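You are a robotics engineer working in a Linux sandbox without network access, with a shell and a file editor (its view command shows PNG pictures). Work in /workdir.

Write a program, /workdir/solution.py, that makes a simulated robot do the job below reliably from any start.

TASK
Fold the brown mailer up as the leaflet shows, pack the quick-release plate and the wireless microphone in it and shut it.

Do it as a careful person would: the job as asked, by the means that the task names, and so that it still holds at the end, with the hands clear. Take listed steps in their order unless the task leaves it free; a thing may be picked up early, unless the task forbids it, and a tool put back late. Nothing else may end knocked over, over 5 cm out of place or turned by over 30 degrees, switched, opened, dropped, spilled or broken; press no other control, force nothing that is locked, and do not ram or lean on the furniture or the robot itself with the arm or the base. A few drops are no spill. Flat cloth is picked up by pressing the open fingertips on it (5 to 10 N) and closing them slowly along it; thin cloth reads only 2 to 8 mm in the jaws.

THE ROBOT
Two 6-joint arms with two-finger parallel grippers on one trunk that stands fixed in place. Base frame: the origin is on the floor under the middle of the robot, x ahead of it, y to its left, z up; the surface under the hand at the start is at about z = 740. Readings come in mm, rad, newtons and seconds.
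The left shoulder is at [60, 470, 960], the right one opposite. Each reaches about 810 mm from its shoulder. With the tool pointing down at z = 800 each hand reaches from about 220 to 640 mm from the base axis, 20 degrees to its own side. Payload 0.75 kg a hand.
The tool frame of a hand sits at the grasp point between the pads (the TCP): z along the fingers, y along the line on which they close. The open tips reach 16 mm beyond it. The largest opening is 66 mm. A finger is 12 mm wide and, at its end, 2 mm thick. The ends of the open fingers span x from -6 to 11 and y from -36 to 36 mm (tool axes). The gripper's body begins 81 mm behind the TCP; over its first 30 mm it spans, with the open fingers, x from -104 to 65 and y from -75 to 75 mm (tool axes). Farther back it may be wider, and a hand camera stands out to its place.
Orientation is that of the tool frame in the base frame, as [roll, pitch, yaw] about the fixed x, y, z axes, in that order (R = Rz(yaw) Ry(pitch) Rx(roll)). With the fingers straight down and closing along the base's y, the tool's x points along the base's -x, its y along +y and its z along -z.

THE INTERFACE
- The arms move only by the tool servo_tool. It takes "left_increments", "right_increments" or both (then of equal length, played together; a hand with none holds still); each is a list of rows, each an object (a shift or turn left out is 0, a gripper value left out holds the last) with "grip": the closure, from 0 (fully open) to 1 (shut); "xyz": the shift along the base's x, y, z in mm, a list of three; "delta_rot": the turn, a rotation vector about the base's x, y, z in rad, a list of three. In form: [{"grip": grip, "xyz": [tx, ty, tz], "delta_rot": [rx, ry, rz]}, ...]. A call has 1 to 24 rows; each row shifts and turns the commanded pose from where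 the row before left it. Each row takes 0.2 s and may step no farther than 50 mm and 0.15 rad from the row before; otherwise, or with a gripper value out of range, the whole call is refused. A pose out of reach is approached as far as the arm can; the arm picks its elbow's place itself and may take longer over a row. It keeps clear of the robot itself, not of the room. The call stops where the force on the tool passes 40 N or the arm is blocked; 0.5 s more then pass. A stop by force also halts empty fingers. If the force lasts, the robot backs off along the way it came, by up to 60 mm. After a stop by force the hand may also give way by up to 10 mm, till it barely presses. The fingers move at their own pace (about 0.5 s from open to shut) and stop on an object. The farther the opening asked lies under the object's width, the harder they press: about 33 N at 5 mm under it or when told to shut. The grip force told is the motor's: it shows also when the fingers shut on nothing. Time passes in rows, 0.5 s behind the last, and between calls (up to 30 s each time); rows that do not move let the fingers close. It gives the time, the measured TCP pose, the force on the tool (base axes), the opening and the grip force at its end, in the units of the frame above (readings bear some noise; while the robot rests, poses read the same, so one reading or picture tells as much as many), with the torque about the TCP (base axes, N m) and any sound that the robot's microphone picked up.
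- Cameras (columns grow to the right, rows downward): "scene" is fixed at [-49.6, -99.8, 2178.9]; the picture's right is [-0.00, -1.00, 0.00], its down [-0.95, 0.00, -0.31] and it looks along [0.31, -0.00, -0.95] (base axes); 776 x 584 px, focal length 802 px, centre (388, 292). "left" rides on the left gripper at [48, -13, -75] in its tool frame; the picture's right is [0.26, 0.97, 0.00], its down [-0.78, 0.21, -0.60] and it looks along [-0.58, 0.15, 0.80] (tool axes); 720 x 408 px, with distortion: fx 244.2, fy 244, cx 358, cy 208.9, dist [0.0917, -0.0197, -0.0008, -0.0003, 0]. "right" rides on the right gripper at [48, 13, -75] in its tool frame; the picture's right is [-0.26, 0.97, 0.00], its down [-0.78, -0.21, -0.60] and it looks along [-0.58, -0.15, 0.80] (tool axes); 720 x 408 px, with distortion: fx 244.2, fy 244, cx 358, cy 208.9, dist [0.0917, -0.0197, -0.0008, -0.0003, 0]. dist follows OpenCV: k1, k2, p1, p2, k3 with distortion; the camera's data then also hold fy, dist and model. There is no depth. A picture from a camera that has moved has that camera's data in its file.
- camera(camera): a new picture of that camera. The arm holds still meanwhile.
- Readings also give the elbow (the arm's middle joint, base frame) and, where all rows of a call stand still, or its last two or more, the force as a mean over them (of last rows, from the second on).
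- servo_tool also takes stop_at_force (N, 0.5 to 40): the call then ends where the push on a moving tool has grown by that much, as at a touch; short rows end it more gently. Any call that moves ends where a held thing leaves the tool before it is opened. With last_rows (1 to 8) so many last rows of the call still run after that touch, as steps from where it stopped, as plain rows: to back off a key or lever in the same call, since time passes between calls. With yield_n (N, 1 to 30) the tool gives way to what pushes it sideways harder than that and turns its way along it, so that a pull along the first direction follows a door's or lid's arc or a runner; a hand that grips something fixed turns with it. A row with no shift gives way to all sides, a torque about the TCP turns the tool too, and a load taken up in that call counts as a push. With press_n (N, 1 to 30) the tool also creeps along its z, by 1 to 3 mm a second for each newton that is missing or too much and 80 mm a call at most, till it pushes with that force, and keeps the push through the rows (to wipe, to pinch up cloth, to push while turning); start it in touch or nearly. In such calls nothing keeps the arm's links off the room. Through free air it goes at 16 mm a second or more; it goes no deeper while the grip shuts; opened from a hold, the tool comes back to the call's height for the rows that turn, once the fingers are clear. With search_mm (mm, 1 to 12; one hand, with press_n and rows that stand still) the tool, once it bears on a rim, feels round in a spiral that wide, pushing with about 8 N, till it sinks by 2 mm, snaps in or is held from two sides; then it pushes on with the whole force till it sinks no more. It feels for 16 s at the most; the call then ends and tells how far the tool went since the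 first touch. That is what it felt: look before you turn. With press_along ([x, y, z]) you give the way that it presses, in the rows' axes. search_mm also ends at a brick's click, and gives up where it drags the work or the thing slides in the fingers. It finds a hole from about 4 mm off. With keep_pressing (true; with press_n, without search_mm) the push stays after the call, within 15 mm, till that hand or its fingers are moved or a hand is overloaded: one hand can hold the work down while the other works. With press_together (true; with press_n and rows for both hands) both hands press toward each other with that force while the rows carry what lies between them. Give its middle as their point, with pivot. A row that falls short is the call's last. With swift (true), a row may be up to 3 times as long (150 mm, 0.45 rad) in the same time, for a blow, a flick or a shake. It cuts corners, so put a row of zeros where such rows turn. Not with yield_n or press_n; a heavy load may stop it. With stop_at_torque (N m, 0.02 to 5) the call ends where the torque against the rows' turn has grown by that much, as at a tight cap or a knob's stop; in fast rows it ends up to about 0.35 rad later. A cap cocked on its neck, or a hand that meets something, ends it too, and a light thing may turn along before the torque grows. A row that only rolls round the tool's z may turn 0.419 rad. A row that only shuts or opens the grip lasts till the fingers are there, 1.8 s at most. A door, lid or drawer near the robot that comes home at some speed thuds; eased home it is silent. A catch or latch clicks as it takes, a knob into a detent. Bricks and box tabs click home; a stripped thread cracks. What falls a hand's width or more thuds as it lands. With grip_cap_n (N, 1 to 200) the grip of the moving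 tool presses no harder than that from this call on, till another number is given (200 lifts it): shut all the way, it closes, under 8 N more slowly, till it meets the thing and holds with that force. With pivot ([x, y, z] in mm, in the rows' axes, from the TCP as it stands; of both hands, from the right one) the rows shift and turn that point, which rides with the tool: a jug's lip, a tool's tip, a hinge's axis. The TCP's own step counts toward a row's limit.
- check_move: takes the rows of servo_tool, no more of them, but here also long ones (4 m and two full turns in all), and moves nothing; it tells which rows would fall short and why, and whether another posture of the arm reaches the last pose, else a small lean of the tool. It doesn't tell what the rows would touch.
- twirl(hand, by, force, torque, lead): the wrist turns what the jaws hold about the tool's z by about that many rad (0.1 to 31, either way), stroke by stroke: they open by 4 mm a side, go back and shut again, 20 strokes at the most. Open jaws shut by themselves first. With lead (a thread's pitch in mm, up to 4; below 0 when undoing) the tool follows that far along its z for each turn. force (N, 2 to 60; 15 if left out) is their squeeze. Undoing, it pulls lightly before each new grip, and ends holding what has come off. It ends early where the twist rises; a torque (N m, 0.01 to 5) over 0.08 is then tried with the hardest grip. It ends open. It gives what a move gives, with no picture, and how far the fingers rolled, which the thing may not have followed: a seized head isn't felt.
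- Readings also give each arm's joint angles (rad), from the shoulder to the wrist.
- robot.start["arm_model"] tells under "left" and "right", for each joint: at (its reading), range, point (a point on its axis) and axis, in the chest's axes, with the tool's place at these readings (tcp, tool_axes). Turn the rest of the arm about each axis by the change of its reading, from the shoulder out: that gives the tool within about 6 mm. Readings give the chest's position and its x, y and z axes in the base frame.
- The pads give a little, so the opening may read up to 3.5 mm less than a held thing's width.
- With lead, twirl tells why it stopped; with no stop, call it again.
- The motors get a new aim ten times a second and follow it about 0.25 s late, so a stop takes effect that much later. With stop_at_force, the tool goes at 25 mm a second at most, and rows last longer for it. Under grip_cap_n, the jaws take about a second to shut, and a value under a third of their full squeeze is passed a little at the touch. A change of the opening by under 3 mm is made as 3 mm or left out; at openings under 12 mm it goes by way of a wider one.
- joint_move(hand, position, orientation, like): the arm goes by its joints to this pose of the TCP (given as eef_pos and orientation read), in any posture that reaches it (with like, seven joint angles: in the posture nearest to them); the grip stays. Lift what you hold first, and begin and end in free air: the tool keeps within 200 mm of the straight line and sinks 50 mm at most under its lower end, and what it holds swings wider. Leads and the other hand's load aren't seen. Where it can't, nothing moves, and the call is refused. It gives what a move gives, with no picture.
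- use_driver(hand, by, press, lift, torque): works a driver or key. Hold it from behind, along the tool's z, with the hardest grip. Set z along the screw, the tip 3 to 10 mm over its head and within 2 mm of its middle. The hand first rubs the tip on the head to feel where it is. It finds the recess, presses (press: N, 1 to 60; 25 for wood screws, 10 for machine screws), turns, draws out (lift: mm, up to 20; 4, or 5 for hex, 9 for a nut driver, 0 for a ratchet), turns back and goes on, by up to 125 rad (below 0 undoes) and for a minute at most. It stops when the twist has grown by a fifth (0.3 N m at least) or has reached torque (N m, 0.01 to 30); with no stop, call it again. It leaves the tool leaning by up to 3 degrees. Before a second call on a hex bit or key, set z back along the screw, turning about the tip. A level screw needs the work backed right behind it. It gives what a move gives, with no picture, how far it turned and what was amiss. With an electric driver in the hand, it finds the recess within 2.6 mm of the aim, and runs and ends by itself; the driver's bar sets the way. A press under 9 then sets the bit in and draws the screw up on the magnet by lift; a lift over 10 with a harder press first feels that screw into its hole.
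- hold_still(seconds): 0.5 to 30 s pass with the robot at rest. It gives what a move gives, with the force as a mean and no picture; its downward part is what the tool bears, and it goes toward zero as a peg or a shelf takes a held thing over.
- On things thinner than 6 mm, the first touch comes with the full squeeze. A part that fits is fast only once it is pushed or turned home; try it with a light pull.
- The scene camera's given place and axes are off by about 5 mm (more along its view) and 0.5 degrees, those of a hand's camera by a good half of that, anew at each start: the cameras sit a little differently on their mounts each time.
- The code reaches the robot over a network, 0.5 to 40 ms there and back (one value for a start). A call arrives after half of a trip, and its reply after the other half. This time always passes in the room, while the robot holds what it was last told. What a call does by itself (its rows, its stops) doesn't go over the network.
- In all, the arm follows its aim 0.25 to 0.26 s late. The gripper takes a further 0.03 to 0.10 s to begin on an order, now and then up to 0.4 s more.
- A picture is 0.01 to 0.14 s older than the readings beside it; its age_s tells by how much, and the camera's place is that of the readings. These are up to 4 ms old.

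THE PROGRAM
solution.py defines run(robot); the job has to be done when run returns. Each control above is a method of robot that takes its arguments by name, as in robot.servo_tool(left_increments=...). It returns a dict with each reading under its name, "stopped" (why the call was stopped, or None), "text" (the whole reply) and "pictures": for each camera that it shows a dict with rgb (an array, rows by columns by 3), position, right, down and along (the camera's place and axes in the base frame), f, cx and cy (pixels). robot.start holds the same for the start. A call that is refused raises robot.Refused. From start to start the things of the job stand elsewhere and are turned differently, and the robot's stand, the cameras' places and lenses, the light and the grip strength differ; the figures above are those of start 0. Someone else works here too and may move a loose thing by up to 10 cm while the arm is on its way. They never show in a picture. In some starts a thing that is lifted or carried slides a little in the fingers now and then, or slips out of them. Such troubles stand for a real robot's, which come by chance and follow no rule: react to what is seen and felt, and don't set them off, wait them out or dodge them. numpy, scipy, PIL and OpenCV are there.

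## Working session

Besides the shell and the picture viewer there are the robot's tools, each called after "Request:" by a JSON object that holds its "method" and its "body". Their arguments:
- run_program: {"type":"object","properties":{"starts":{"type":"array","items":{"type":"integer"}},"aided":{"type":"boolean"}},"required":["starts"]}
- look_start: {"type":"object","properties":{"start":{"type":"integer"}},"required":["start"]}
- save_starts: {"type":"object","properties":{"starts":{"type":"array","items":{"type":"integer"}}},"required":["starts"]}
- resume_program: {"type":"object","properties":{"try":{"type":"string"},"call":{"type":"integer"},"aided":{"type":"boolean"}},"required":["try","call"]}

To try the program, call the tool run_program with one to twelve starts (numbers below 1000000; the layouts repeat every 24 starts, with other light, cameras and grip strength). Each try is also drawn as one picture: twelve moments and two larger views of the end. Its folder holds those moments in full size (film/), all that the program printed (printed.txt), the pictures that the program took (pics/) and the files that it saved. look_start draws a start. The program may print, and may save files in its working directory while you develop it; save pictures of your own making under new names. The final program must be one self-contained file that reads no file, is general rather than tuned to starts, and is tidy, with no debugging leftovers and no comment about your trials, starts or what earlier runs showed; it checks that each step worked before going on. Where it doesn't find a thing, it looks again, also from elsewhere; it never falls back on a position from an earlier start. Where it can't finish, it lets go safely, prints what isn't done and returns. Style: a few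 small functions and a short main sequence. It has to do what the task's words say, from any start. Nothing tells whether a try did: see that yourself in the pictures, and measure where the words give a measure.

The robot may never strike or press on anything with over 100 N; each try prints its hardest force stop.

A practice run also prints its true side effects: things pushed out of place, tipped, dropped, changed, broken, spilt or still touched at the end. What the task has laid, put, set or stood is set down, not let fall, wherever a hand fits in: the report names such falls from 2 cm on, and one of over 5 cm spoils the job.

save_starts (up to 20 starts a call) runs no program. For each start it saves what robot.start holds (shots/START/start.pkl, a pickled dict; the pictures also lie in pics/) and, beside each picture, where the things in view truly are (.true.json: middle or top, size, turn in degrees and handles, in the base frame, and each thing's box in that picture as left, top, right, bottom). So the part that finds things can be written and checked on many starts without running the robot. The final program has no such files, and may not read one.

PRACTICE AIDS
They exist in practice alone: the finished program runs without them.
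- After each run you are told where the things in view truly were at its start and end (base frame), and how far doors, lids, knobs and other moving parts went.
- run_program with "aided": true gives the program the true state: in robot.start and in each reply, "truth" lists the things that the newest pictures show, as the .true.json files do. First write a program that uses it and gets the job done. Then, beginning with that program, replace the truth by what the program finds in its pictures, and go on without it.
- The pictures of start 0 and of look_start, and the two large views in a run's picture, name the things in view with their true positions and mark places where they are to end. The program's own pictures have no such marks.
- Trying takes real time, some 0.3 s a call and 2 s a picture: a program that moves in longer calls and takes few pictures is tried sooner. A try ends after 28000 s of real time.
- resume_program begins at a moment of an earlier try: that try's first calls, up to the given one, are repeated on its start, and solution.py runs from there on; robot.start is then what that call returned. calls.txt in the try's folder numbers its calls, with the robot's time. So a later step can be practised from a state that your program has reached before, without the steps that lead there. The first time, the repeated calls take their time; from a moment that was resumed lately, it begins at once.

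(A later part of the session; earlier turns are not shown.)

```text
truly, at the start (base frame, mm): brown mailer middle [321.0, -18.0, 741.0], turned -61.0 degrees; quick-release plate middle [570.0, 232.0, 748.0], turned 66.0 degrees; brown mailer inside top [324.0, -16.0, 743.0], turned -61.0 degrees; wireless microphone middle [286.0, -317.0, 749.0], turned -12.0 degrees; brown mailer right inner wall middle [416.0, -193.0, 741.0], turned to 0.0 degrees (shut 90.0, open 0.0); brown mailer right wall top middle [400.0, -162.0, 741.0], turned to 0.0 degrees (shut 90.0, open 0.0); brown mailer right outer wall middle [383.0, -132.0, 741.0], turned to 0.0 degrees (shut 90.0, open 0.0); brown mailer right front ear middle [299.0, -169.0, 741.0], turned to -0.0 degrees (shut 90.0, open 0.0); brown mailer right back ear middle [460.0, -81.0, 741.0], turned to 0.0 degrees (shut 90.0, open 0.0); brown mailer front wall middle [239.0, -62.0, 741.0], turned to 0.0 degrees (shut 90.0, open 0.0); brown mailer back wall middle [403.0, 27.0, 741.0], turned to -0.0 degrees (shut 90.0, open 0.0); brown mailer right lid wing middle [536.0, -26.0, 741.0], turned to 0.0 degrees (shut 90.0, open 0.0); leaflet middle [678.0, -387.0, 873.0], turned -104.0 degrees; brown mailer lid middle [483.0, 71.0, 741.0], turned to -0.0 degrees (shut 90.0, open 0.0); brown mailer left front ear middle [182.0, 46.0, 741.0], turned to -0.0 degrees (shut 90.0, open 0.0); brown mailer left outer wall middle [258.0, 96.0, 741.0], turned to 0.0 degrees (shut 90.0, open 0.0)
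truly, at the end (base frame, mm): brown mailer middle [434.0, 131.0, 742.0], turned -99.0 degrees; quick-release plate middle [397.0, 431.0, 748.0], turned -32.0 degrees; brown mailer inside top [438.0, 131.0, 743.0], turned -99.0 degrees; wireless microphone middle [404.0, -432.0, 749.0], turned 30.0 degrees; brown mailer left front ear middle [404.0, 233.0, 779.0], turned to 87.7 degrees (shut 90.0, open 0.0); brown mailer left inner wall middle [463.0, 326.0, 754.0], turned to 22.8 degrees (shut 90.0, open 0.0); brown mailer left wall top middle [459.0, 294.0, 742.0], turned to 0.7 degrees (shut 90.0, open 0.0); brown mailer left outer wall middle [453.0, 260.0, 742.0], turned to -0.1 degrees (shut 90.0, open 0.0); brown mailer left back ear middle [497.0, 221.0, 780.0], turned to 84.0 degrees (shut 90.0, open 0.0); brown mailer front wall middle [363.0, 142.0, 771.0], turned to 71.6 degrees (shut 90.0, open 0.0); brown mailer left lid wing middle [560.0, 224.0, 855.0], turned to 3.0 degrees (shut 90.0, open 0.0); brown mailer back wall middle [508.0, 120.0, 770.0], turned to 65.7 degrees (shut 90.0, open 0.0); brown mailer lid middle [545.0, 115.0, 854.0], turned to 0.2 degrees (shut 90.0, open 0.0); brown mailer right front ear middle [375.0, 42.0, 779.0], turned to 86.1 degrees (shut 90.0, open 0.0); leaflet middle [678.0, -387.0, 873.0], turned -104.0 degrees; brown mailer tuck flap middle [580.0, 109.0, 934.0], turned to -0.0 degrees (shut 90.0, open 0.0)
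truly, parts that move: brown mailer right inner wall turns from 90 (shut) to 0 (open) degrees: 0 at the start, 0 to 140.8 on the way, 78.3 at the end; brown mailer right wall top turns from 90 (shut) to 0 (open) degrees: 0 at the start, 0 to 59.8 on the way, 30.8 at the end; brown mailer right outer wall turns from 90 (shut) to 0 (open) degrees: 0 at the start, 0 to 92.3 on the way, 40.4 at the end; brown mailer right front ear turns from 90 (shut) to 0 (open) degrees: -0 at the start, -16.2 to 169.5 on the way, 86.1 at the end; brown mailer right back ear turns from 90 (shut) to 0 (open) degrees: 0 at the start, -16.9 to 162.9 on the way, 82.5 at the end; brown mailer front wall turns from 90 (shut) to 0 (open) degrees: 0 at the start, 0 to 139.5 on the way, 71.6 at the end; brown mailer back wall turns from 90 (shut) to 0 (open) degrees: -0 at the start, -0.2 to 138.8 on the way, 65.7 at the end; brown mailer right lid wing turns from 90 (shut) to 0 (open) degrees: 0 at the start, 0 to 0.5 on the way, 0.3 at the end
Backing off: the side has not rolled over
Backing off: stopped in row 20 (right hand): the force on the tool passed its limit at 40 N (the readings are from after the stop); the commanded pose is now the measured one
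Backing off: stopped in row 3 (right hand): the force on the tool passed its limit at 40 N (the readings are from after the stop); the commanded pose is now the measured one
FAIL lockR the side does not lock

start 94: the program ran to its end; ended at 842 s after 537 calls; force stops 0; side effects: none; picture: runs/073_start94/film.png
truly, at the start (base frame, mm): brown mailer middle [367.0, -24.0, 741.0], turned -161.0 degrees; quick-release plate middle [423.0, 269.0, 748.0], turned -108.0 degrees; brown mailer inside top [368.0, -28.0, 743.0], turned -161.0 degrees; wireless microphone middle [400.0, -438.0, 749.0], turned -165.0 degrees; brown mailer front wall middle [336.0, 63.0, 741.0], turned to 0.0 degrees (shut 90.0, open 0.0); brown mailer left front ear middle [452.0, 102.0, 741.0], turned to -0.0 degrees (shut 90.0, open 0.0); brown mailer right front ear middle [221.0, 22.0, 741.0], turned to -0.0 degrees (shut 90.0, open 0.0); brown mailer right back ear middle [281.0, -151.0, 741.0], turned to 0.0 degrees (shut 90.0, open 0.0); brown mailer left outer wall middle [489.0, 18.0, 741.0], turned to 0.0 degrees (shut 90.0, open 0.0); brown mailer back wall middle [397.0, -112.0, 741.0], turned to -0.0 degrees (shut 90.0, open 0.0); brown mailer right lid wing middle [323.0, -236.0, 741.0], turned to 0.0 degrees (shut 90.0, open 0.0); brown mailer right outer wall middle [244.0, -67.0, 741.0], turned to 0.0 degrees (shut 90.0, open 0.0); brown mailer left wall top middle [522.0, 30.0, 741.0], turned to 0.0 degrees (shut 90.0, open 0.0); brown mailer lid middle [427.0, -199.0, 741.0], turned to -0.0 degrees (shut 90.0, open 0.0); brown mailer right wall top middle [211.0, -78.0, 741.0], turned to 0.0 degrees (shut 90.0, open 0.0); brown mailer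 right inner wall middle [178.0, -90.0, 741.0], turned to 0.0 degrees (shut 90.0, open 0.0)
truly, at the end (base frame, mm): brown mailer middle [425.0, 226.0, 741.0], turned -110.0 degrees; quick-release plate middle [397.0, 430.0, 748.0], turned 147.0 degrees; brown mailer inside top [429.0, 225.0, 743.0], turned -110.0 degrees; wireless microphone middle [396.0, -429.0, 749.0], turned -148.0 degrees; brown mailer left front ear middle [415.0, 332.0, 779.0], turned to 85.8 degrees (shut 90.0, open 0.0); brown mailer front wall middle [358.0, 250.0, 771.0], turned to 71.4 degrees (shut 90.0, open 0.0); brown mailer left outer wall middle [469.0, 348.0, 742.0], turned to 0.6 degrees (shut 90.0, open 0.0); brown mailer left wall top middle [481.0, 381.0, 742.0], turned to 0.7 degrees (shut 90.0, open 0.0); brown mailer left back ear middle [506.0, 301.0, 781.0], turned to 83.9 degrees (shut 90.0, open 0.0); brown mailer left inner wall middle [491.0, 411.0, 755.0], turned to 23.6 degrees (shut 90.0, open 0.0); brown mailer right front ear middle [350.0, 151.0, 779.0], turned to 87.2 degrees (shut 90.0, open 0.0); brown mailer back wall middle [496.0, 200.0, 770.0], turned to 63.2 degrees (shut 90.0, open 0.0); brown mailer left lid wing middle [573.0, 290.0, 852.0], turned to 0.2 degrees (shut 90.0, open 0.0); brown mailer lid middle [535.0, 186.0, 851.0], turned to 0.0 degrees (shut 90.0, open 0.0); brown mailer right outer wall middle [384.0, 114.0, 765.0], turned to 48.7 degrees (shut 90.0, open 0.0); brown mailer right inner wall middle [375.0, 87.0, 825.0], turned to 33.1 degrees (shut 90.0, open 0.0)
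truly, parts that move: brown mailer front wall turns from 90 (shut) to 0 (open) degrees: 0 at the start, -0.3 to 139.1 on the way, 71.4 at the end; brown mailer left front ear turns from 90 (shut) to 0 (open) degrees: -0 at the start, -16.6 to 169.4 on the way, 85.8 at the end; brown mailer right front ear turns from 90 (shut) to 0 (open) degrees: -0 at the start, -16.2 to 171.4 on the way, 87.2 at the end; brown mailer right back ear turns from 90 (shut) to 0 (open) degrees: 0 at the start, -17 to 162.7 on the way, 82.5 at the end; brown mailer left outer wall turns from 90 (shut) to 0 (open) degrees: 0 at the start, -0.1 to 1.2 on the way, 0.6 at the end; brown mailer back wall turns from 90 (shut) to 0 (open) degrees: -0 at the start, -0.2 to 139.6 on the way, 63.2 at the end; brown mailer right lid wing turns from 90 (shut) to 0 (open) degrees: 0 at the start, 0 to 0.4 on the way, 0.3 at the end; brown mailer right outer wall turns from 90 (shut) to 0 (open) degrees: 0 at the start, -0.2 to 95.5 on the way, 48.7 at the end
Backing off: the side has not rolled over
Backing off: the side has not rolled over
FAIL lockR the mailer is not to be seen

start 95: the program ran to its end; ended at 694 s after 437 calls; force stops 0; side effects: none; picture: runs/073_start95/film.png
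truly, at the start (base frame, mm): brown mailer middle [345.0, -53.0, 741.0], turned -77.0 degrees; quick-release plate middle [568.0, 166.0, 748.0], turned 88.0 degrees; brown mailer inside top [349.0, -52.0, 743.0], turned -77.0 degrees; wireless microphone middle [495.0, -396.0, 749.0], turned 46.0 degrees; brown mailer right inner wall middle [390.0, -247.0, 741.0], turned to 0.0 degrees (shut 90.0, open 0.0); brown mailer right wall top middle [382.0, -213.0, 741.0], turned to 0.0 degrees (shut 90.0, open 0.0); brown mailer right outer wall middle [374.0, -180.0, 741.0], turned to 0.0 degrees (shut 90.0, open 0.0); brown mailer right front ear middle [283.0, -193.0, 741.0], turned to -0.0 degrees (shut 90.0, open 0.0); brown mailer right back ear middle [462.0, -151.0, 741.0], turned to 0.0 degrees (shut 90.0, open 0.0); brown mailer front wall middle [254.0, -74.0, 741.0], turned to 0.0 degrees (shut 90.0, open 0.0); brown mailer right lid wing middle [550.0, -118.0, 741.0], turned to 0.0 degrees (shut 90.0, open 0.0); brown mailer back wall middle [435.0, -32.0, 741.0], turned to -0.0 degrees (shut 90.0, open 0.0); brown mailer lid middle [524.0, -11.0, 741.0], turned to -0.0 degrees (shut 90.0, open 0.0); folded teal t-shirt middle [329.0, 1009.0, 771.0], turned -89.0 degrees; leaflet middle [739.0, -340.0, 873.0], turned -81.0 degrees; folded teal t-shirt middle [320.0, 1012.0, 750.0], turned -91.0 degrees
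truly, at the end (base frame, mm): brown mailer middle [419.0, 107.0, 741.0], turned -100.0 degrees; quick-release plate middle [404.0, 428.0, 748.0], turned -32.0 degrees; brown mailer inside top [423.0, 106.0, 743.0], turned -100.0 degrees; wireless microphone middle [395.0, -432.0, 749.0], turned 32.0 degrees; brown mailer left inner wall middle [454.0, 300.0, 754.0], turned to 21.7 degrees (shut 90.0, open 0.0); brown mailer left front ear middle [388.0, 210.0, 780.0], turned to 86.5 degrees (shut 90.0, open 0.0); brown mailer left wall top middle [448.0, 269.0, 742.0], turned to 0.8 degrees (shut 90.0, open 0.0); brown mailer left outer wall middle [442.0, 235.0, 742.0], turned to 0.0 degrees (shut 90.0, open 0.0); brown mailer left back ear middle [491.0, 194.0, 782.0], turned to 83.4 degrees (shut 90.0, open 0.0); brown mailer front wall middle [346.0, 120.0, 770.0], turned to 66.3 degrees (shut 90.0, open 0.0); brown mailer left lid wing middle [567.0, 193.0, 845.0], turned to 0.2 degrees (shut 90.0, open 0.0); brown mailer right inner wall middle [391.0, -52.0, 814.0], turned to 37.5 degrees (shut 90.0, open 0.0); brown mailer right wall top middle [393.0, -42.0, 782.0], turned to 1.4 degrees (shut 90.0, open 0.0); brown mailer back wall middle [497.0, 93.0, 768.0], turned to 56.4 degrees (shut 90.0, open 0.0); brown mailer right front ear middle [354.0, 21.0, 780.0], turned to 87.3 degrees (shut 90.0, open 0.0); brown mailer lid middle [547.0, 84.0, 844.0], turned to -0.3 degrees (shut 90.0, open 0.0)
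truly, parts that move: brown mailer right inner wall turns from 90 (shut) to 0 (open) degrees: 0 at the start, 0 to 70.3 on the way, 37.5 at the end; brown mailer right wall top turns from 90 (shut) to 0 (open) degrees: 0 at the start, 0 to 13 on the way, 1.4 at the end; brown mailer right outer wall turns from 90 (shut) to 0 (open) degrees: 0 at the start, 0 to 91.9 on the way, 37.1 at the end; brown mailer right front ear turns from 90 (shut) to 0 (open) degrees: -0 at the start, -16.1 to 172 on the way, 87.3 at the end; brown mailer right back ear turns from 90 (shut) to 0 (open) degrees: 0 at the start, -17.5 to 163 on the way, 82.1 at the end; brown mailer front wall turns from 90 (shut) to 0 (open) degrees: 0 at the start, 0 to 139.9 on the way, 66.3 at the end; brown mailer right lid wing turns from 90 (shut) to 0 (open) degrees: 0 at the start, 0 to 0.3 on the way, 0.2 at the end; brown mailer back wall turns from 90 (shut) to 0 (open) degrees: -0 at the start, -0.3 to 138.7 on the way, 56.4 at the end
Backing off: the side has not rolled over
FAIL lockR the mailer is not to be seen

start 61: the program ran to its end; ended at 840 s after 537 calls; force stops 1, the hardest at 40 N; side effects: none; picture: runs/073_start61/film.png
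truly, at the start (base frame, mm): brown mailer middle [287.0, -17.0, 741.0], turned -85.0 degrees; quick-release plate middle [507.0, 217.0, 748.0], turned 1.0 degrees; brown mailer inside top [291.0, -17.0, 743.0], turned -85.0 degrees; wireless microphone middle [451.0, -298.0, 749.0], turned 132.0 degrees; brown mailer right inner wall middle [305.0, -215.0, 741.0], turned to 0.0 degrees (shut 90.0, open 0.0); brown mailer right wall top middle [302.0, -181.0, 741.0], turned to 0.0 degrees (shut 90.0, open 0.0); brown mailer right back ear middle [389.0, -131.0, 741.0], turned to 0.0 degrees (shut 90.0, open 0.0); brown mailer right outer wall middle [298.0, -146.0, 741.0], turned to 0.0 degrees (shut 90.0, open 0.0); brown mailer left back ear middle [367.0, 113.0, 741.0], turned to 0.0 degrees (shut 90.0, open 0.0); brown mailer left outer wall middle [275.0, 113.0, 741.0], turned to 0.0 degrees (shut 90.0, open 0.0); brown mailer left wall top middle [272.0, 147.0, 741.0], turned to 0.0 degrees (shut 90.0, open 0.0); brown mailer left inner wall middle [269.0, 181.0, 741.0], turned to 0.0 degrees (shut 90.0, open 0.0); brown mailer right lid wing middle [481.0, -110.0, 741.0], turned to 0.0 degrees (shut 90.0, open 0.0); brown mailer left lid wing middle [461.0, 110.0, 741.0], turned to 0.0 degrees (shut 90.0, open 0.0); brown mailer left front ear middle [184.0, 97.0, 741.0], turned to -0.0 degrees (shut 90.0, open 0.0); brown mailer back wall middle [380.0, -9.0, 741.0], turned to -0.0 degrees (shut 90.0, open 0.0)
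truly, at the end (base frame, mm): brown mailer middle [404.0, 156.0, 741.0], turned -101.0 degrees; quick-release plate middle [388.0, 431.0, 748.0], turned -33.0 degrees; brown mailer inside top [408.0, 156.0, 743.0], turned -101.0 degrees; wireless microphone middle [390.0, -428.0, 749.0], turned -148.0 degrees; brown mailer left front ear middle [378.0, 260.0, 779.0], turned to 85.7 degrees (shut 90.0, open 0.0); brown mailer left inner wall middle [441.0, 349.0, 755.0], turned to 23.8 degrees (shut 90.0, open 0.0); brown mailer left wall top middle [435.0, 318.0, 742.0], turned to 0.5 degrees (shut 90.0, open 0.0); brown mailer left outer wall middle [429.0, 284.0, 742.0], turned to 0.2 degrees (shut 90.0, open 0.0); brown mailer left back ear middle [471.0, 243.0, 780.0], turned to 84.1 degrees (shut 90.0, open 0.0); brown mailer front wall middle [334.0, 170.0, 771.0], turned to 71.9 degrees (shut 90.0, open 0.0); brown mailer left lid wing middle [536.0, 244.0, 854.0], turned to 0.1 degrees (shut 90.0, open 0.0); brown mailer back wall middle [478.0, 142.0, 770.0], turned to 65.2 degrees (shut 90.0, open 0.0); brown mailer lid middle [515.0, 135.0, 853.0], turned to -0.2 degrees (shut 90.0, open 0.0); brown mailer right front ear middle [342.0, 69.0, 779.0], turned to 85.4 degrees (shut 90.0, open 0.0); brown mailer tuck flap middle [552.0, 128.0, 933.0], turned to -0.0 degrees (shut 90.0, open 0.0); brown mailer right back ear middle [434.0, 50.0, 780.0], turned to 82.6 degrees (shut 90.0, open 0.0)
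truly, parts that move: brown mailer right inner wall turns from 90 (shut) to 0 (open) degrees: 0 at the start, 0 to 125.9 on the way, 72 at the end; brown mailer right wall top turns from 90 (shut) to 0 (open) degrees: 0 at the start, 0 to 56.8 on the way, 32.7 at the end; brown mailer right back ear turns from 90 (shut) to 0 (open) degrees: 0 at the start, -16.8 to 165 on the way, 82.6 at the end; brown mailer right outer wall turns from 90 (shut) to 0 (open) degrees: 0 at the start, 0 to 91.8 on the way, 16.6 at the end; brown mailer left back ear turns from 90 (shut) to 0 (open) degrees: 0 at the start, -16.9 to 164.9 on the way, 84.1 at the end; brown mailer left outer wall turns from 90 (shut) to 0 (open) degrees: 0 at the start, -0.1 to 9 on the way, 0.2 at the end; brown mailer left wall top turns from 90 (shut) to 0 (open) degrees: 0 at the start, 0 to 10.8 on the way, 0.5 at the end; brown mailer left inner wall turns from 90 (shut) to 0 (open) degrees: 0 at the start, 0 to 55.6 on the way, 23.8 at the end
Backing off: the microphone is not where it was
Backing off: the side has not rolled over
Backing off: stopped in row 20 (right hand): the force on the tool passed its limit at 40 N (the readings are from after the stop); the commanded pose is now the measured one
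Backing off: the side has not rolled over
FAIL lockR the side does not lock

start 51: the program ran to its end; ended at 776 s after 487 calls; force stops 0; side effects: none; picture: runs/073_start51/film.png
truly, at the start (base frame, mm): brown mailer middle [323.0, -104.0, 741.0], turned -87.0 degrees; quick-release plate middle [510.0, 250.0, 748.0], turned -156.0 degrees; brown mailer inside top [327.0, -104.0, 743.0], turned -87.0 degrees; wireless microphone middle [474.0, -288.0, 749.0], turned -93.0 degrees; brown mailer right back ear middle [421.0, -221.0, 741.0], turned to 0.0 degrees (shut 90.0, open 0.0); brown mailer right outer wall middle [330.0, -234.0, 741.0], turned to 0.0 degrees (shut 90.0, open 0.0); brown mailer right wall top middle [331.0, -268.0, 741.0], turned to 0.0 degrees (shut 90.0, open 0.0); brown mailer right inner wall middle [333.0, -303.0, 741.0], turned to 0.0 degrees (shut 90.0, open 0.0); brown mailer right lid wing middle [514.0, -204.0, 741.0], turned to 0.0 degrees (shut 90.0, open 0.0); brown mailer back wall middle [416.0, -99.0, 741.0], turned to -0.0 degrees (shut 90.0, open 0.0); brown mailer right front ear middle [238.0, -231.0, 741.0], turned to -0.0 degrees (shut 90.0, open 0.0); brown mailer lid middle [507.0, -94.0, 741.0], turned to -0.0 degrees (shut 90.0, open 0.0); brown mailer left wall top middle [314.0, 61.0, 741.0], turned to 0.0 degrees (shut 90.0, open 0.0); brown mailer left inner wall middle [312.0, 95.0, 741.0], turned to 0.0 degrees (shut 90.0, open 0.0); brown mailer front wall middle [230.0, -109.0, 741.0], turned to 0.0 degrees (shut 90.0, open 0.0); brown mailer left outer wall middle [316.0, 26.0, 741.0], turned to 0.0 degrees (shut 90.0, open 0.0)
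truly, at the end (base frame, mm): brown mailer middle [453.0, 175.0, 741.0], turned -114.0 degrees; quick-release plate middle [409.0, 425.0, 748.0], turned 148.0 degrees; brown mailer inside top [457.0, 174.0, 743.0], turned -114.0 degrees; wireless microphone middle [399.0, -434.0, 749.0], turned 33.0 degrees; brown mailer left front ear middle [451.0, 282.0, 779.0], turned to 86.9 degrees (shut 90.0, open 0.0); brown mailer front wall middle [388.0, 204.0, 771.0], turned to 71.4 degrees (shut 90.0, open 0.0); brown mailer left outer wall middle [505.0, 294.0, 742.0], turned to 0.0 degrees (shut 90.0, open 0.0); brown mailer left wall top middle [519.0, 326.0, 742.0], turned to 0.7 degrees (shut 90.0, open 0.0); brown mailer left inner wall middle [532.0, 356.0, 753.0], turned to 20.8 degrees (shut 90.0, open 0.0); brown mailer left back ear middle [538.0, 244.0, 781.0], turned to 84.8 degrees (shut 90.0, open 0.0); brown mailer right front ear middle [373.0, 105.0, 779.0], turned to 86.5 degrees (shut 90.0, open 0.0); brown mailer left lid wing middle [604.0, 229.0, 852.0], turned to 1.1 degrees (shut 90.0, open 0.0); brown mailer back wall middle [522.0, 145.0, 770.0], turned to 63.4 degrees (shut 90.0, open 0.0); brown mailer right outer wall middle [405.0, 66.0, 765.0], turned to 48.2 degrees (shut 90.0, open 0.0); brown mailer lid middle [560.0, 128.0, 851.0], turned to -0.4 degrees (shut 90.0, open 0.0); brown mailer right inner wall middle [394.0, 42.0, 825.0], turned to 37.8 degrees (shut 90.0, open 0.0)
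truly, parts that move: brown mailer right back ear turns from 90 (shut) to 0 (open) degrees: 0 at the start, -17 to 164.5 on the way, 83.3 at the end; brown mailer right outer wall turns from 90 (shut) to 0 (open) degrees: 0 at the start, -0.2 to 91.7 on the way, 48.2 at the end; brown mailer right wall top turns from 90 (shut) to 0 (open) degrees: 0 at the start, 0 to 12.1 on the way, 1.5 at the end; brown mailer right inner wall turns from 90 (shut) to 0 (open) degrees: 0 at the start, -0.1 to 68.3 on the way, 37.8 at the end; brown mailer right lid wing turns from 90 (shut) to 0 (open) degrees: 0 at the start, 0 to 0.2 on the way, 0.1 at the end; brown mailer back wall turns from 90 (shut) to 0 (open) degrees: -0 at the start, -0.2 to 138.3 on the way, 63.4 at the end; brown mailer right front ear turns from 90 (shut) to 0 (open) degrees: -0 at the start, -16.5 to 170.6 on the way, 86.5 at the end; brown mailer lid turns from 90 (shut) to 0 (open) degrees: -0 at the start, -0.8 to 0.7 on the way, -0.4 at the end
Backing off: the side has not rolled over
Backing off: the side has not rolled over
FAIL lockR the mailer is not to be seen

start 58: the program ran to its end; ended at 720 s after 457 calls; force stops 0; side effects: none; picture: runs/073_start58/film.png
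truly, at the start (base frame, mm): brown mailer middle [388.0, 63.0, 741.0], turned 155.0 degrees; quick-release plate middle [549.0, 282.0, 748.0], turned -150.0 degrees; brown mailer inside top [386.0, 59.0, 743.0], turned 155.0 degrees; wireless microphone middle [430.0, -253.0, 749.0], turned -131.0 degrees; brown mailer lid middle [310.0, -104.0, 741.0], turned to -0.0 degrees (shut 90.0, open 0.0); brown mailer tuck flap middle [272.0, -183.0, 741.0], turned to -0.0 degrees (shut 90.0, open 0.0); brown mailer left lid wing middle [409.0, -152.0, 741.0], turned to 0.0 degrees (shut 90.0, open 0.0); brown mailer right front ear middle [316.0, 198.0, 741.0], turned to -0.0 degrees (shut 90.0, open 0.0); brown mailer right outer wall middle [270.0, 118.0, 741.0], turned to 0.0 degrees (shut 90.0, open 0.0); brown mailer back wall middle [348.0, -21.0, 741.0], turned to -0.0 degrees (shut 90.0, open 0.0); brown mailer right wall top middle [239.0, 133.0, 741.0], turned to 0.0 degrees (shut 90.0, open 0.0); brown mailer front wall middle [427.0, 147.0, 741.0], turned to 0.0 degrees (shut 90.0, open 0.0); brown mailer right lid wing middle [209.0, -58.0, 741.0], turned to 0.0 degrees (shut 90.0, open 0.0); brown mailer right inner wall middle [208.0, 148.0, 741.0], turned to 0.0 degrees (shut 90.0, open 0.0); brown mailer left back ear middle [460.0, -72.0, 741.0], turned to 0.0 degrees (shut 90.0, open 0.0); brown mailer left outer wall middle [506.0, 8.0, 741.0], turned to 0.0 degrees (shut 90.0, open 0.0)
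truly, at the end (base frame, mm): brown mailer middle [425.0, 127.0, 741.0], turned -114.0 degrees; quick-release plate middle [395.0, 428.0, 748.0], turned 148.0 degrees; brown mailer inside top [428.0, 126.0, 743.0], turned -114.0 degrees; wireless microphone middle [399.0, -433.0, 749.0], turned -147.0 degrees; brown mailer left front ear middle [417.0, 236.0, 781.0], turned to 85.9 degrees (shut 90.0, open 0.0); brown mailer left inner wall middle [503.0, 307.0, 755.0], turned to 25.3 degrees (shut 90.0, open 0.0); brown mailer front wall middle [355.0, 158.0, 769.0], turned to 63.0 degrees (shut 90.0, open 0.0); brown mailer left wall top middle [491.0, 278.0, 742.0], turned to 0.7 degrees (shut 90.0, open 0.0); brown mailer left outer wall middle [477.0, 246.0, 742.0], turned to 0.0 degrees (shut 90.0, open 0.0); brown mailer left back ear middle [515.0, 198.0, 781.0], turned to 78.2 degrees (shut 90.0, open 0.0); brown mailer right front ear middle [339.0, 59.0, 781.0], turned to 86.4 degrees (shut 90.0, open 0.0); brown mailer left lid wing middle [585.0, 178.0, 847.0], turned to 0.3 degrees (shut 90.0, open 0.0); brown mailer back wall middle [496.0, 96.0, 768.0], turned to 58.3 degrees (shut 90.0, open 0.0); brown mailer right inner wall middle [364.0, -12.0, 825.0], turned to 22.2 degrees (shut 90.0, open 0.0); brown mailer lid middle [541.0, 77.0, 846.0], turned to -0.5 degrees (shut 90.0, open 0.0); brown mailer right outer wall middle [377.0, 19.0, 766.0], turned to 50.2 degrees (shut 90.0, open 0.0)
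truly, parts that move: brown mailer lid turns from 90 (shut) to 0 (open) degrees: -0 at the start, -0.7 to 0.6 on the way, -0.5 at the end; brown mailer tuck flap turns from 90 (shut) to 0 (open) degrees: -0 at the start, -0 to 0.3 on the way, 0.3 at the end; brown mailer left lid wing turns from 90 (shut) to 0 (open) degrees: 0 at the start, 0 to 0.4 on the way, 0.3 at the end; brown mailer right front ear turns from 90 (shut) to 0 (open) degrees: -0 at the start, -17.3 to 169.6 on the way, 86.4 at the end; brown mailer right outer wall turns from 90 (shut) to 0 (open) degrees: 0 at the start, 0 to 93.7 on the way, 50.2 at the end; brown mailer back wall turns from 90 (shut) to 0 (open) degrees: -0 at the start, -0.3 to 139.1 on the way, 58.3 at the end; brown mailer right wall top turns from 90 (shut) to 0 (open) degrees: 0 at the start, -0.3 to 9.6 on the way, 1.4 at the end; brown mailer front wall turns from 90 (shut) to 0 (open) degrees: 0 at the start, 0 to 139 on the way, 63 at the end
Backing off: the side has not rolled over
FAIL lockR the mailer is not to be seen

start 68: the program ran to its end; ended at 788 s after 495 calls; force stops 0; side effects: none; picture: runs/073_start68/film.png
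truly, at the start (base frame, mm): brown mailer middle [373.0, -49.0, 741.0], turned 161.0 degrees; quick-release plate middle [310.0, 246.0, 748.0], turned -78.0 degrees; brown mailer inside top [371.0, -53.0, 743.0], turned 161.0 degrees; wireless microphone middle [484.0, -358.0, 749.0], turned 75.0 degrees; brown mailer right front ear middle [287.0, 77.0, 741.0], turned to -0.0 degrees (shut 90.0, open 0.0); brown mailer front wall middle [403.0, 38.0, 741.0], turned to 0.0 degrees (shut 90.0, open 0.0); brown mailer lid middle [313.0, -224.0, 741.0], turned to -0.0 degrees (shut 90.0, open 0.0); brown mailer back wall middle [342.0, -137.0, 741.0], turned to -0.0 degrees (shut 90.0, open 0.0); brown mailer left lid wing middle [417.0, -261.0, 741.0], turned to 0.0 degrees (shut 90.0, open 0.0); brown mailer left back ear middle [459.0, -176.0, 741.0], turned to 0.0 degrees (shut 90.0, open 0.0); brown mailer right outer wall middle [250.0, -7.0, 741.0], turned to 0.0 degrees (shut 90.0, open 0.0); brown mailer right wall top middle [217.0, 4.0, 741.0], turned to 0.0 degrees (shut 90.0, open 0.0); brown mailer tuck flap middle [284.0, -307.0, 741.0], turned to -0.0 degrees (shut 90.0, open 0.0); brown mailer right inner wall middle [184.0, 15.0, 741.0], turned to 0.0 degrees (shut 90.0, open 0.0); brown mailer right lid wing middle [208.0, -189.0, 741.0], turned to 0.0 degrees (shut 90.0, open 0.0); brown mailer left outer wall middle [496.0, -91.0, 741.0], turned to 0.0 degrees (shut 90.0, open 0.0)
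truly, at the end (base frame, mm): brown mailer middle [426.0, 113.0, 741.0], turned -113.0 degrees; quick-release plate middle [396.0, 426.0, 748.0], turned 148.0 degrees; brown mailer inside top [430.0, 111.0, 743.0], turned -113.0 degrees; wireless microphone middle [396.0, -432.0, 749.0], turned 32.0 degrees; brown mailer left front ear middle [419.0, 220.0, 780.0], turned to 86.5 degrees (shut 90.0, open 0.0); brown mailer left inner wall middle [502.0, 294.0, 754.0], turned to 22.2 degrees (shut 90.0, open 0.0); brown mailer left wall top middle [490.0, 265.0, 742.0], turned to 0.8 degrees (shut 90.0, open 0.0); brown mailer left outer wall middle [476.0, 232.0, 742.0], turned to 0.0 degrees (shut 90.0, open 0.0); brown mailer front wall middle [358.0, 141.0, 770.0], turned to 66.9 degrees (shut 90.0, open 0.0); brown mailer left back ear middle [511.0, 183.0, 781.0], turned to 84.5 degrees (shut 90.0, open 0.0); brown mailer left lid wing middle [578.0, 169.0, 852.0], turned to 0.3 degrees (shut 90.0, open 0.0); brown mailer right front ear middle [344.0, 43.0, 780.0], turned to 87.3 degrees (shut 90.0, open 0.0); brown mailer right inner wall middle [367.0, -28.0, 824.0], turned to 23.5 degrees (shut 90.0, open 0.0); brown mailer back wall middle [496.0, 83.0, 770.0], turned to 63.1 degrees (shut 90.0, open 0.0); brown mailer lid middle [535.0, 67.0, 851.0], turned to -0.8 degrees (shut 90.0, open 0.0); brown mailer right lid wing middle [492.0, -35.0, 852.0], turned to 0.2 degrees (shut 90.0, open 0.0)
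truly, parts that move: brown mailer right front ear turns from 90 (shut) to 0 (open) degrees: -0 at the start, -16.7 to 172 on the way, 87.3 at the end; brown mailer front wall turns from 90 (shut) to 0 (open) degrees: 0 at the start, -0.3 to 139.5 on the way, 66.9 at the end; brown mailer lid turns from 90 (shut) to 0 (open) degrees: -0 at the start, -0.8 to 0.3 on the way, -0.8 at the end; brown mailer back wall turns from 90 (shut) to 0 (open) degrees: -0 at the start, -0.4 to 138.6 on the way, 63.1 at the end; brown mailer left lid wing turns from 90 (shut) to 0 (open) degrees: 0 at the start, 0 to 0.3 on the way, 0.3 at the end; brown mailer left back ear turns from 90 (shut) to 0 (open) degrees: 0 at the start, -16.1 to 167 on the way, 84.5 at the end; brown mailer right outer wall turns from 90 (shut) to 0 (open) degrees: 0 at the start, -0.1 to 93 on the way, 48.9 at the end; brown mailer right wall top turns from 90 (shut) to 0 (open) degrees: 0 at the start, 0 to 9.8 on the way, 1.4 at the end
Backing off: the side has not rolled over
FAIL lockR the mailer is not to be seen
```

```bash
cd /workdir; for s in 76 77 90 68; do echo "=== 073 $s"; sed -n '/# lockR/,/look/p' runs/073_start$s/log.txt | cut -c1-170 | head -22; done
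```

```text
=== 073 76
# lockR call 342 t 546.0
    . 345 hold_floor l[-3,1,2] 
  variant right 3.5
    . 348 raise_side r[-1,-4,-3] 
    . 350 raise_side r[-1,1,-2] 
    . 351 raise_side r[0,0,-2] 
    . 352 raise_side r[-1,2,-3] 
    . 353 free_floor l[-2,1,3] 
    . 357 clamp_ears l[-3,5,-12] 
    . 358 clamp_ears l[-4,5,-16] 
    . 360 roll_over r[-3,5,0] [405.0, 57.0, 742.0] -100.0  F66 B58 lfe81 lbe84 lt1 rfe86 rbe83 ro57 rt2 ri24
    . 362 roll_over r[-3,4,-2] [404.0, 58.0, 742.0] -100.0  F66 B58 lfe81 lbe85 lt1 rfe86 rbe83 ro56 rt2 ri25
    . 364 roll_over r[-8,14,-2] [404.0, 59.0, 741.0] -101.0  F66 B58 lfe82 lbe85 rfe86 rbe83 ro61 rt2 ri26
    . 366 roll_over r[-13,15,-7] [403.0, 60.0, 741.0] -101.0  F66 B58 lfe82 lbe86 rfe86 rbe83 ro65 rt2 ri26
    . 368 roll_over r[-11,10,-8] [403.0, 60.0, 741.0] -101.0  F66 B58 lfe82 lbe86 rfe86 rbe83 ro66 rt2 ri26
    . 370 roll_over r[-7,3,-7] [403.0, 60.0, 741.0] -101.0  F66 B58 lfe83 lbe86 rfe86 rbe83 ro70 rt3 ri27
    . 372 roll_over r[-1,0,0] [407.0, 69.0, 741.0] -100.0  F66 B58 lfe95 lbe96 rfe86 rbe83 ro61 rt9 ri44
    . 374 roll_over r[2,1,1] [410.0, 84.0, 742.0] -99.0  F67 B58 lfe122 lbe114 rfe86 rbe83 ro44 rt13 ri58
    . 376 roll_over r[3,0,0] [412.0, 95.0, 741.0] -98.0  F67 B58 lfe135 lbe124 rfe86 rbe83 ro30 rt11 ri68
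    . 377 seat_tabs r[1,1,-1] 
  SNAG roll_first_side the side has not rolled over
    . 378 withdraw l[1,0,0] 
=== 073 77
# lockR call 360 t 576.9
    . 363 hold_floor l[-4,1,3] 
  variant right 3.5
    . 366 raise_side r[0,-7,-2] 
    . 368 raise_side r[-1,1,-1] 
    . 369 raise_side r[0,0,-1] 
    . 370 raise_side r[-2,1,-1] 
    . 371 free_floor l[1,-2,0] 
    . 375 clamp_ears l[-2,1,-3] 
    . 376 clamp_ears l[0,4,-10] 
    . 378 roll_over r[-3,4,0] [404.0, 59.0, 741.0] -100.0  F74 B65 lfe84 lbe85 lt1 rfe86 rbe84 rw1 ro60 rt2 ri24
    . 380 roll_over r[-3,2,-2] [404.0, 59.0, 741.0] -100.0  F74 B65 lfe84 lbe85 lt1 rfe86 rbe84 rw1 ro60 rt2 ri25
    . 382 roll_over r[-9,14,-1] [404.0, 59.0, 742.0] -100.0  F74 B65 lfe84 lbe85 lt1 rfe86 rbe84 rw1 ro66 rt3 ri26
    . 384 roll_over r[-14,14,-7] [404.0, 59.0, 741.0] -100.0  F74 B65 lfe84 lbe85 lt1 rfe86 rbe84 rw1 ro69 rt3 ri26
    . 386 roll_over r[-11,9,-7] [404.0, 59.0, 741.0] -100.0  F74 B65 lfe84 lbe85 lt1 rfe86 rbe84 rw1 ro70 rt3 ri27
    . 388 roll_over r[-6,2,-6] [404.0, 59.0, 741.0] -100.0  F75 B65 lfe84 lbe85 lt1 rfe86 rbe84 rw1 ro75 rt3 ri27
    . 390 roll_over r[-2,5,6] [404.0, 59.0, 741.0] -100.0  F75 B65 lfe84 lbe85 lt1 rfe87 rbe86 rw1 ro82 rt4 ri25
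    . 392 roll_over r[0,11,18]w32.6 [404.0, 59.0, 741.0] -100.0  F74 B65 lfe84 lbe85 lt1 rfe88 rbe88 rw1 ro86 rt3 ri22
    . 394 roll_over r[2,16,29] [404.0, 59.0, 741.0] -100.0  F74 B65 lfe84 lbe85 lt1 rfe90 rbe90 rw1 ro90 rt1 ri19
    . 395 seat_tabs r[2,1,3] 
  SNAG roll_first_side the side has not rolled over
    . 396 withdraw l[-2,1,-2] 
=== 073 90
# lockR call 360 t 579.2
    . 363 hold_floor l[-1,1,2] 
  variant right 3.5
    . 366 raise_side r[1,-5,-3] 
    . 368 raise_side r[0,1,0] 
    . 369 raise_side r[1,1,0] 
    . 370 raise_side r[-2,2,-2] 
    . 371 free_floor l[0,-1,0] 
    . 375 clamp_ears l[-4,2,-14] 
    . 376 clamp_ears l[-4,5,-16] 
    . 378 roll_over r[-3,5,1] [398.0, 75.0, 742.0] -102.0  F66 B58 lfe85 lbe84 lt1 rfe87 rbe83 ro55 rt2 ri23
    . 380 roll_over r[-3,2,-3] [398.0, 76.0, 742.0] -102.0  F66 B58 lfe85 lbe85 rfe87 rbe83 ro53 rt2 ri24
    . 382 roll_over r[-9,13,0] [397.0, 76.0, 741.0] -103.0  F66 B58 lfe85 lbe85 rfe87 rbe83 ro59 rt2 ri24
    . 384 roll_over r[-13,14,-6] [397.0, 76.0, 741.0] -103.0  F66 B58 lfe86 lbe85 rfe87 rbe83 ro62 rt2 ri25
    . 386 roll_over r[-11,10,-7] [397.0, 76.0, 741.0] -103.0  F66 B58 lfe86 lbe85 rfe87 rbe83 ro64 rt3 ri26
    . 388 roll_over r[-6,3,-7] [397.0, 76.0, 741.0] -103.0  F66 B58 lfe86 lbe86 rfe87 rbe83 ro68 rt3 ri25
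    . 390 roll_over r[-2,1,2]w37.1 [398.0, 80.0, 741.0] -102.0  F66 B58 lfe89 lbe90 rfe87 rbe83 ro63 rt9 ri40
    . 392 roll_over r[2,1,4] [402.0, 92.0, 741.0] -100.0  F68 B58 lfe116 lbe104 rfe87 rbe83 ro48 rt13 ri52
    . 394 roll_over r[1,0,1] [404.0, 104.0, 742.0] -100.0  F68 B58 lfe133 lbe117 rfe86 rbe83 ro32 rt12 ri67
    . 395 seat_tabs r[1,2,3] 
  SNAG roll_first_side the side has not rolled over
    . 396 withdraw l[0,1,-1] 
=== 073 68
# lockR call 417 t 662.4
    . 420 hold_floor l[-3,4,2] 
  variant right -3.5
    . 423 raise_side r[1,-4,-2] 
    . 425 raise_side r[-2,1,-1] 
    . 426 raise_side r[-1,1,0] 
    . 427 raise_side r[-2,1,-1] 
    . 428 free_floor l[0,1,1] 
    . 432 clamp_ears l[-4,1,-2] 
    . 433 clamp_ears l[-1,3,-10] 
    . 435 roll_over r[-2,5,1] [405.0, 47.0, 741.0] -99.0  F73 B65 lfe83 lbe85 lt1 rfe87 rbe82 ro61 rt2 ri25
    . 437 roll_over r[-4,2,-1] [405.0, 47.0, 741.0] -99.0  F74 B65 lfe83 lbe85 lt1 rfe87 rbe82 ro60 rt2 ri25
    . 439 roll_over r[-10,12,-1] [405.0, 47.0, 741.0] -99.0  F74 B65 lfe83 lbe85 lt1 rfe87 rbe82 ro66 rt3 ri26
    . 441 roll_over r[-14,14,-6] [405.0, 47.0, 741.0] -99.0  F74 B65 lfe83 lbe85 lt1 rfe87 rbe82 ro70 rt3 ri26
    . 443 roll_over r[-11,10,-7] [405.0, 47.0, 741.0] -99.0  F74 B65 lfe83 lbe85 lt1 rfe87 rbe82 ro73 rt3 ri27
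    . 445 roll_over r[-6,3,-7]w41.2 [405.0, 47.0, 742.0] -99.0  F74 B64 lfe83 lbe85 lt1 rfe87 rbe84 ro78 rt3 ri27
    . 447 roll_over r[-2,7,8] [405.0, 47.0, 741.0] -99.0  F74 B64 lfe84 lbe85 lt1 rfe89 rbe88 ro87 rt3 ri22
    . 449 roll_over r[0,12,20]w32.3 [405.0, 47.0, 741.0] -99.0  F74 B64 lfe84 lbe85 lt1 rfe90 rbe89 ro90 rt2 ri20
    . 451 roll_over r[1,17,31] [406.0, 47.0, 741.0] -99.0  F74 B64 lfe84 lbe85 lt1 rfe100 rbe96 ro93 rt2 ri17
    . 452 seat_tabs r[2,6,3] 
  SNAG roll_first_side the side has not rolled over
    . 453 withdraw l[-1,0,-3] 
```

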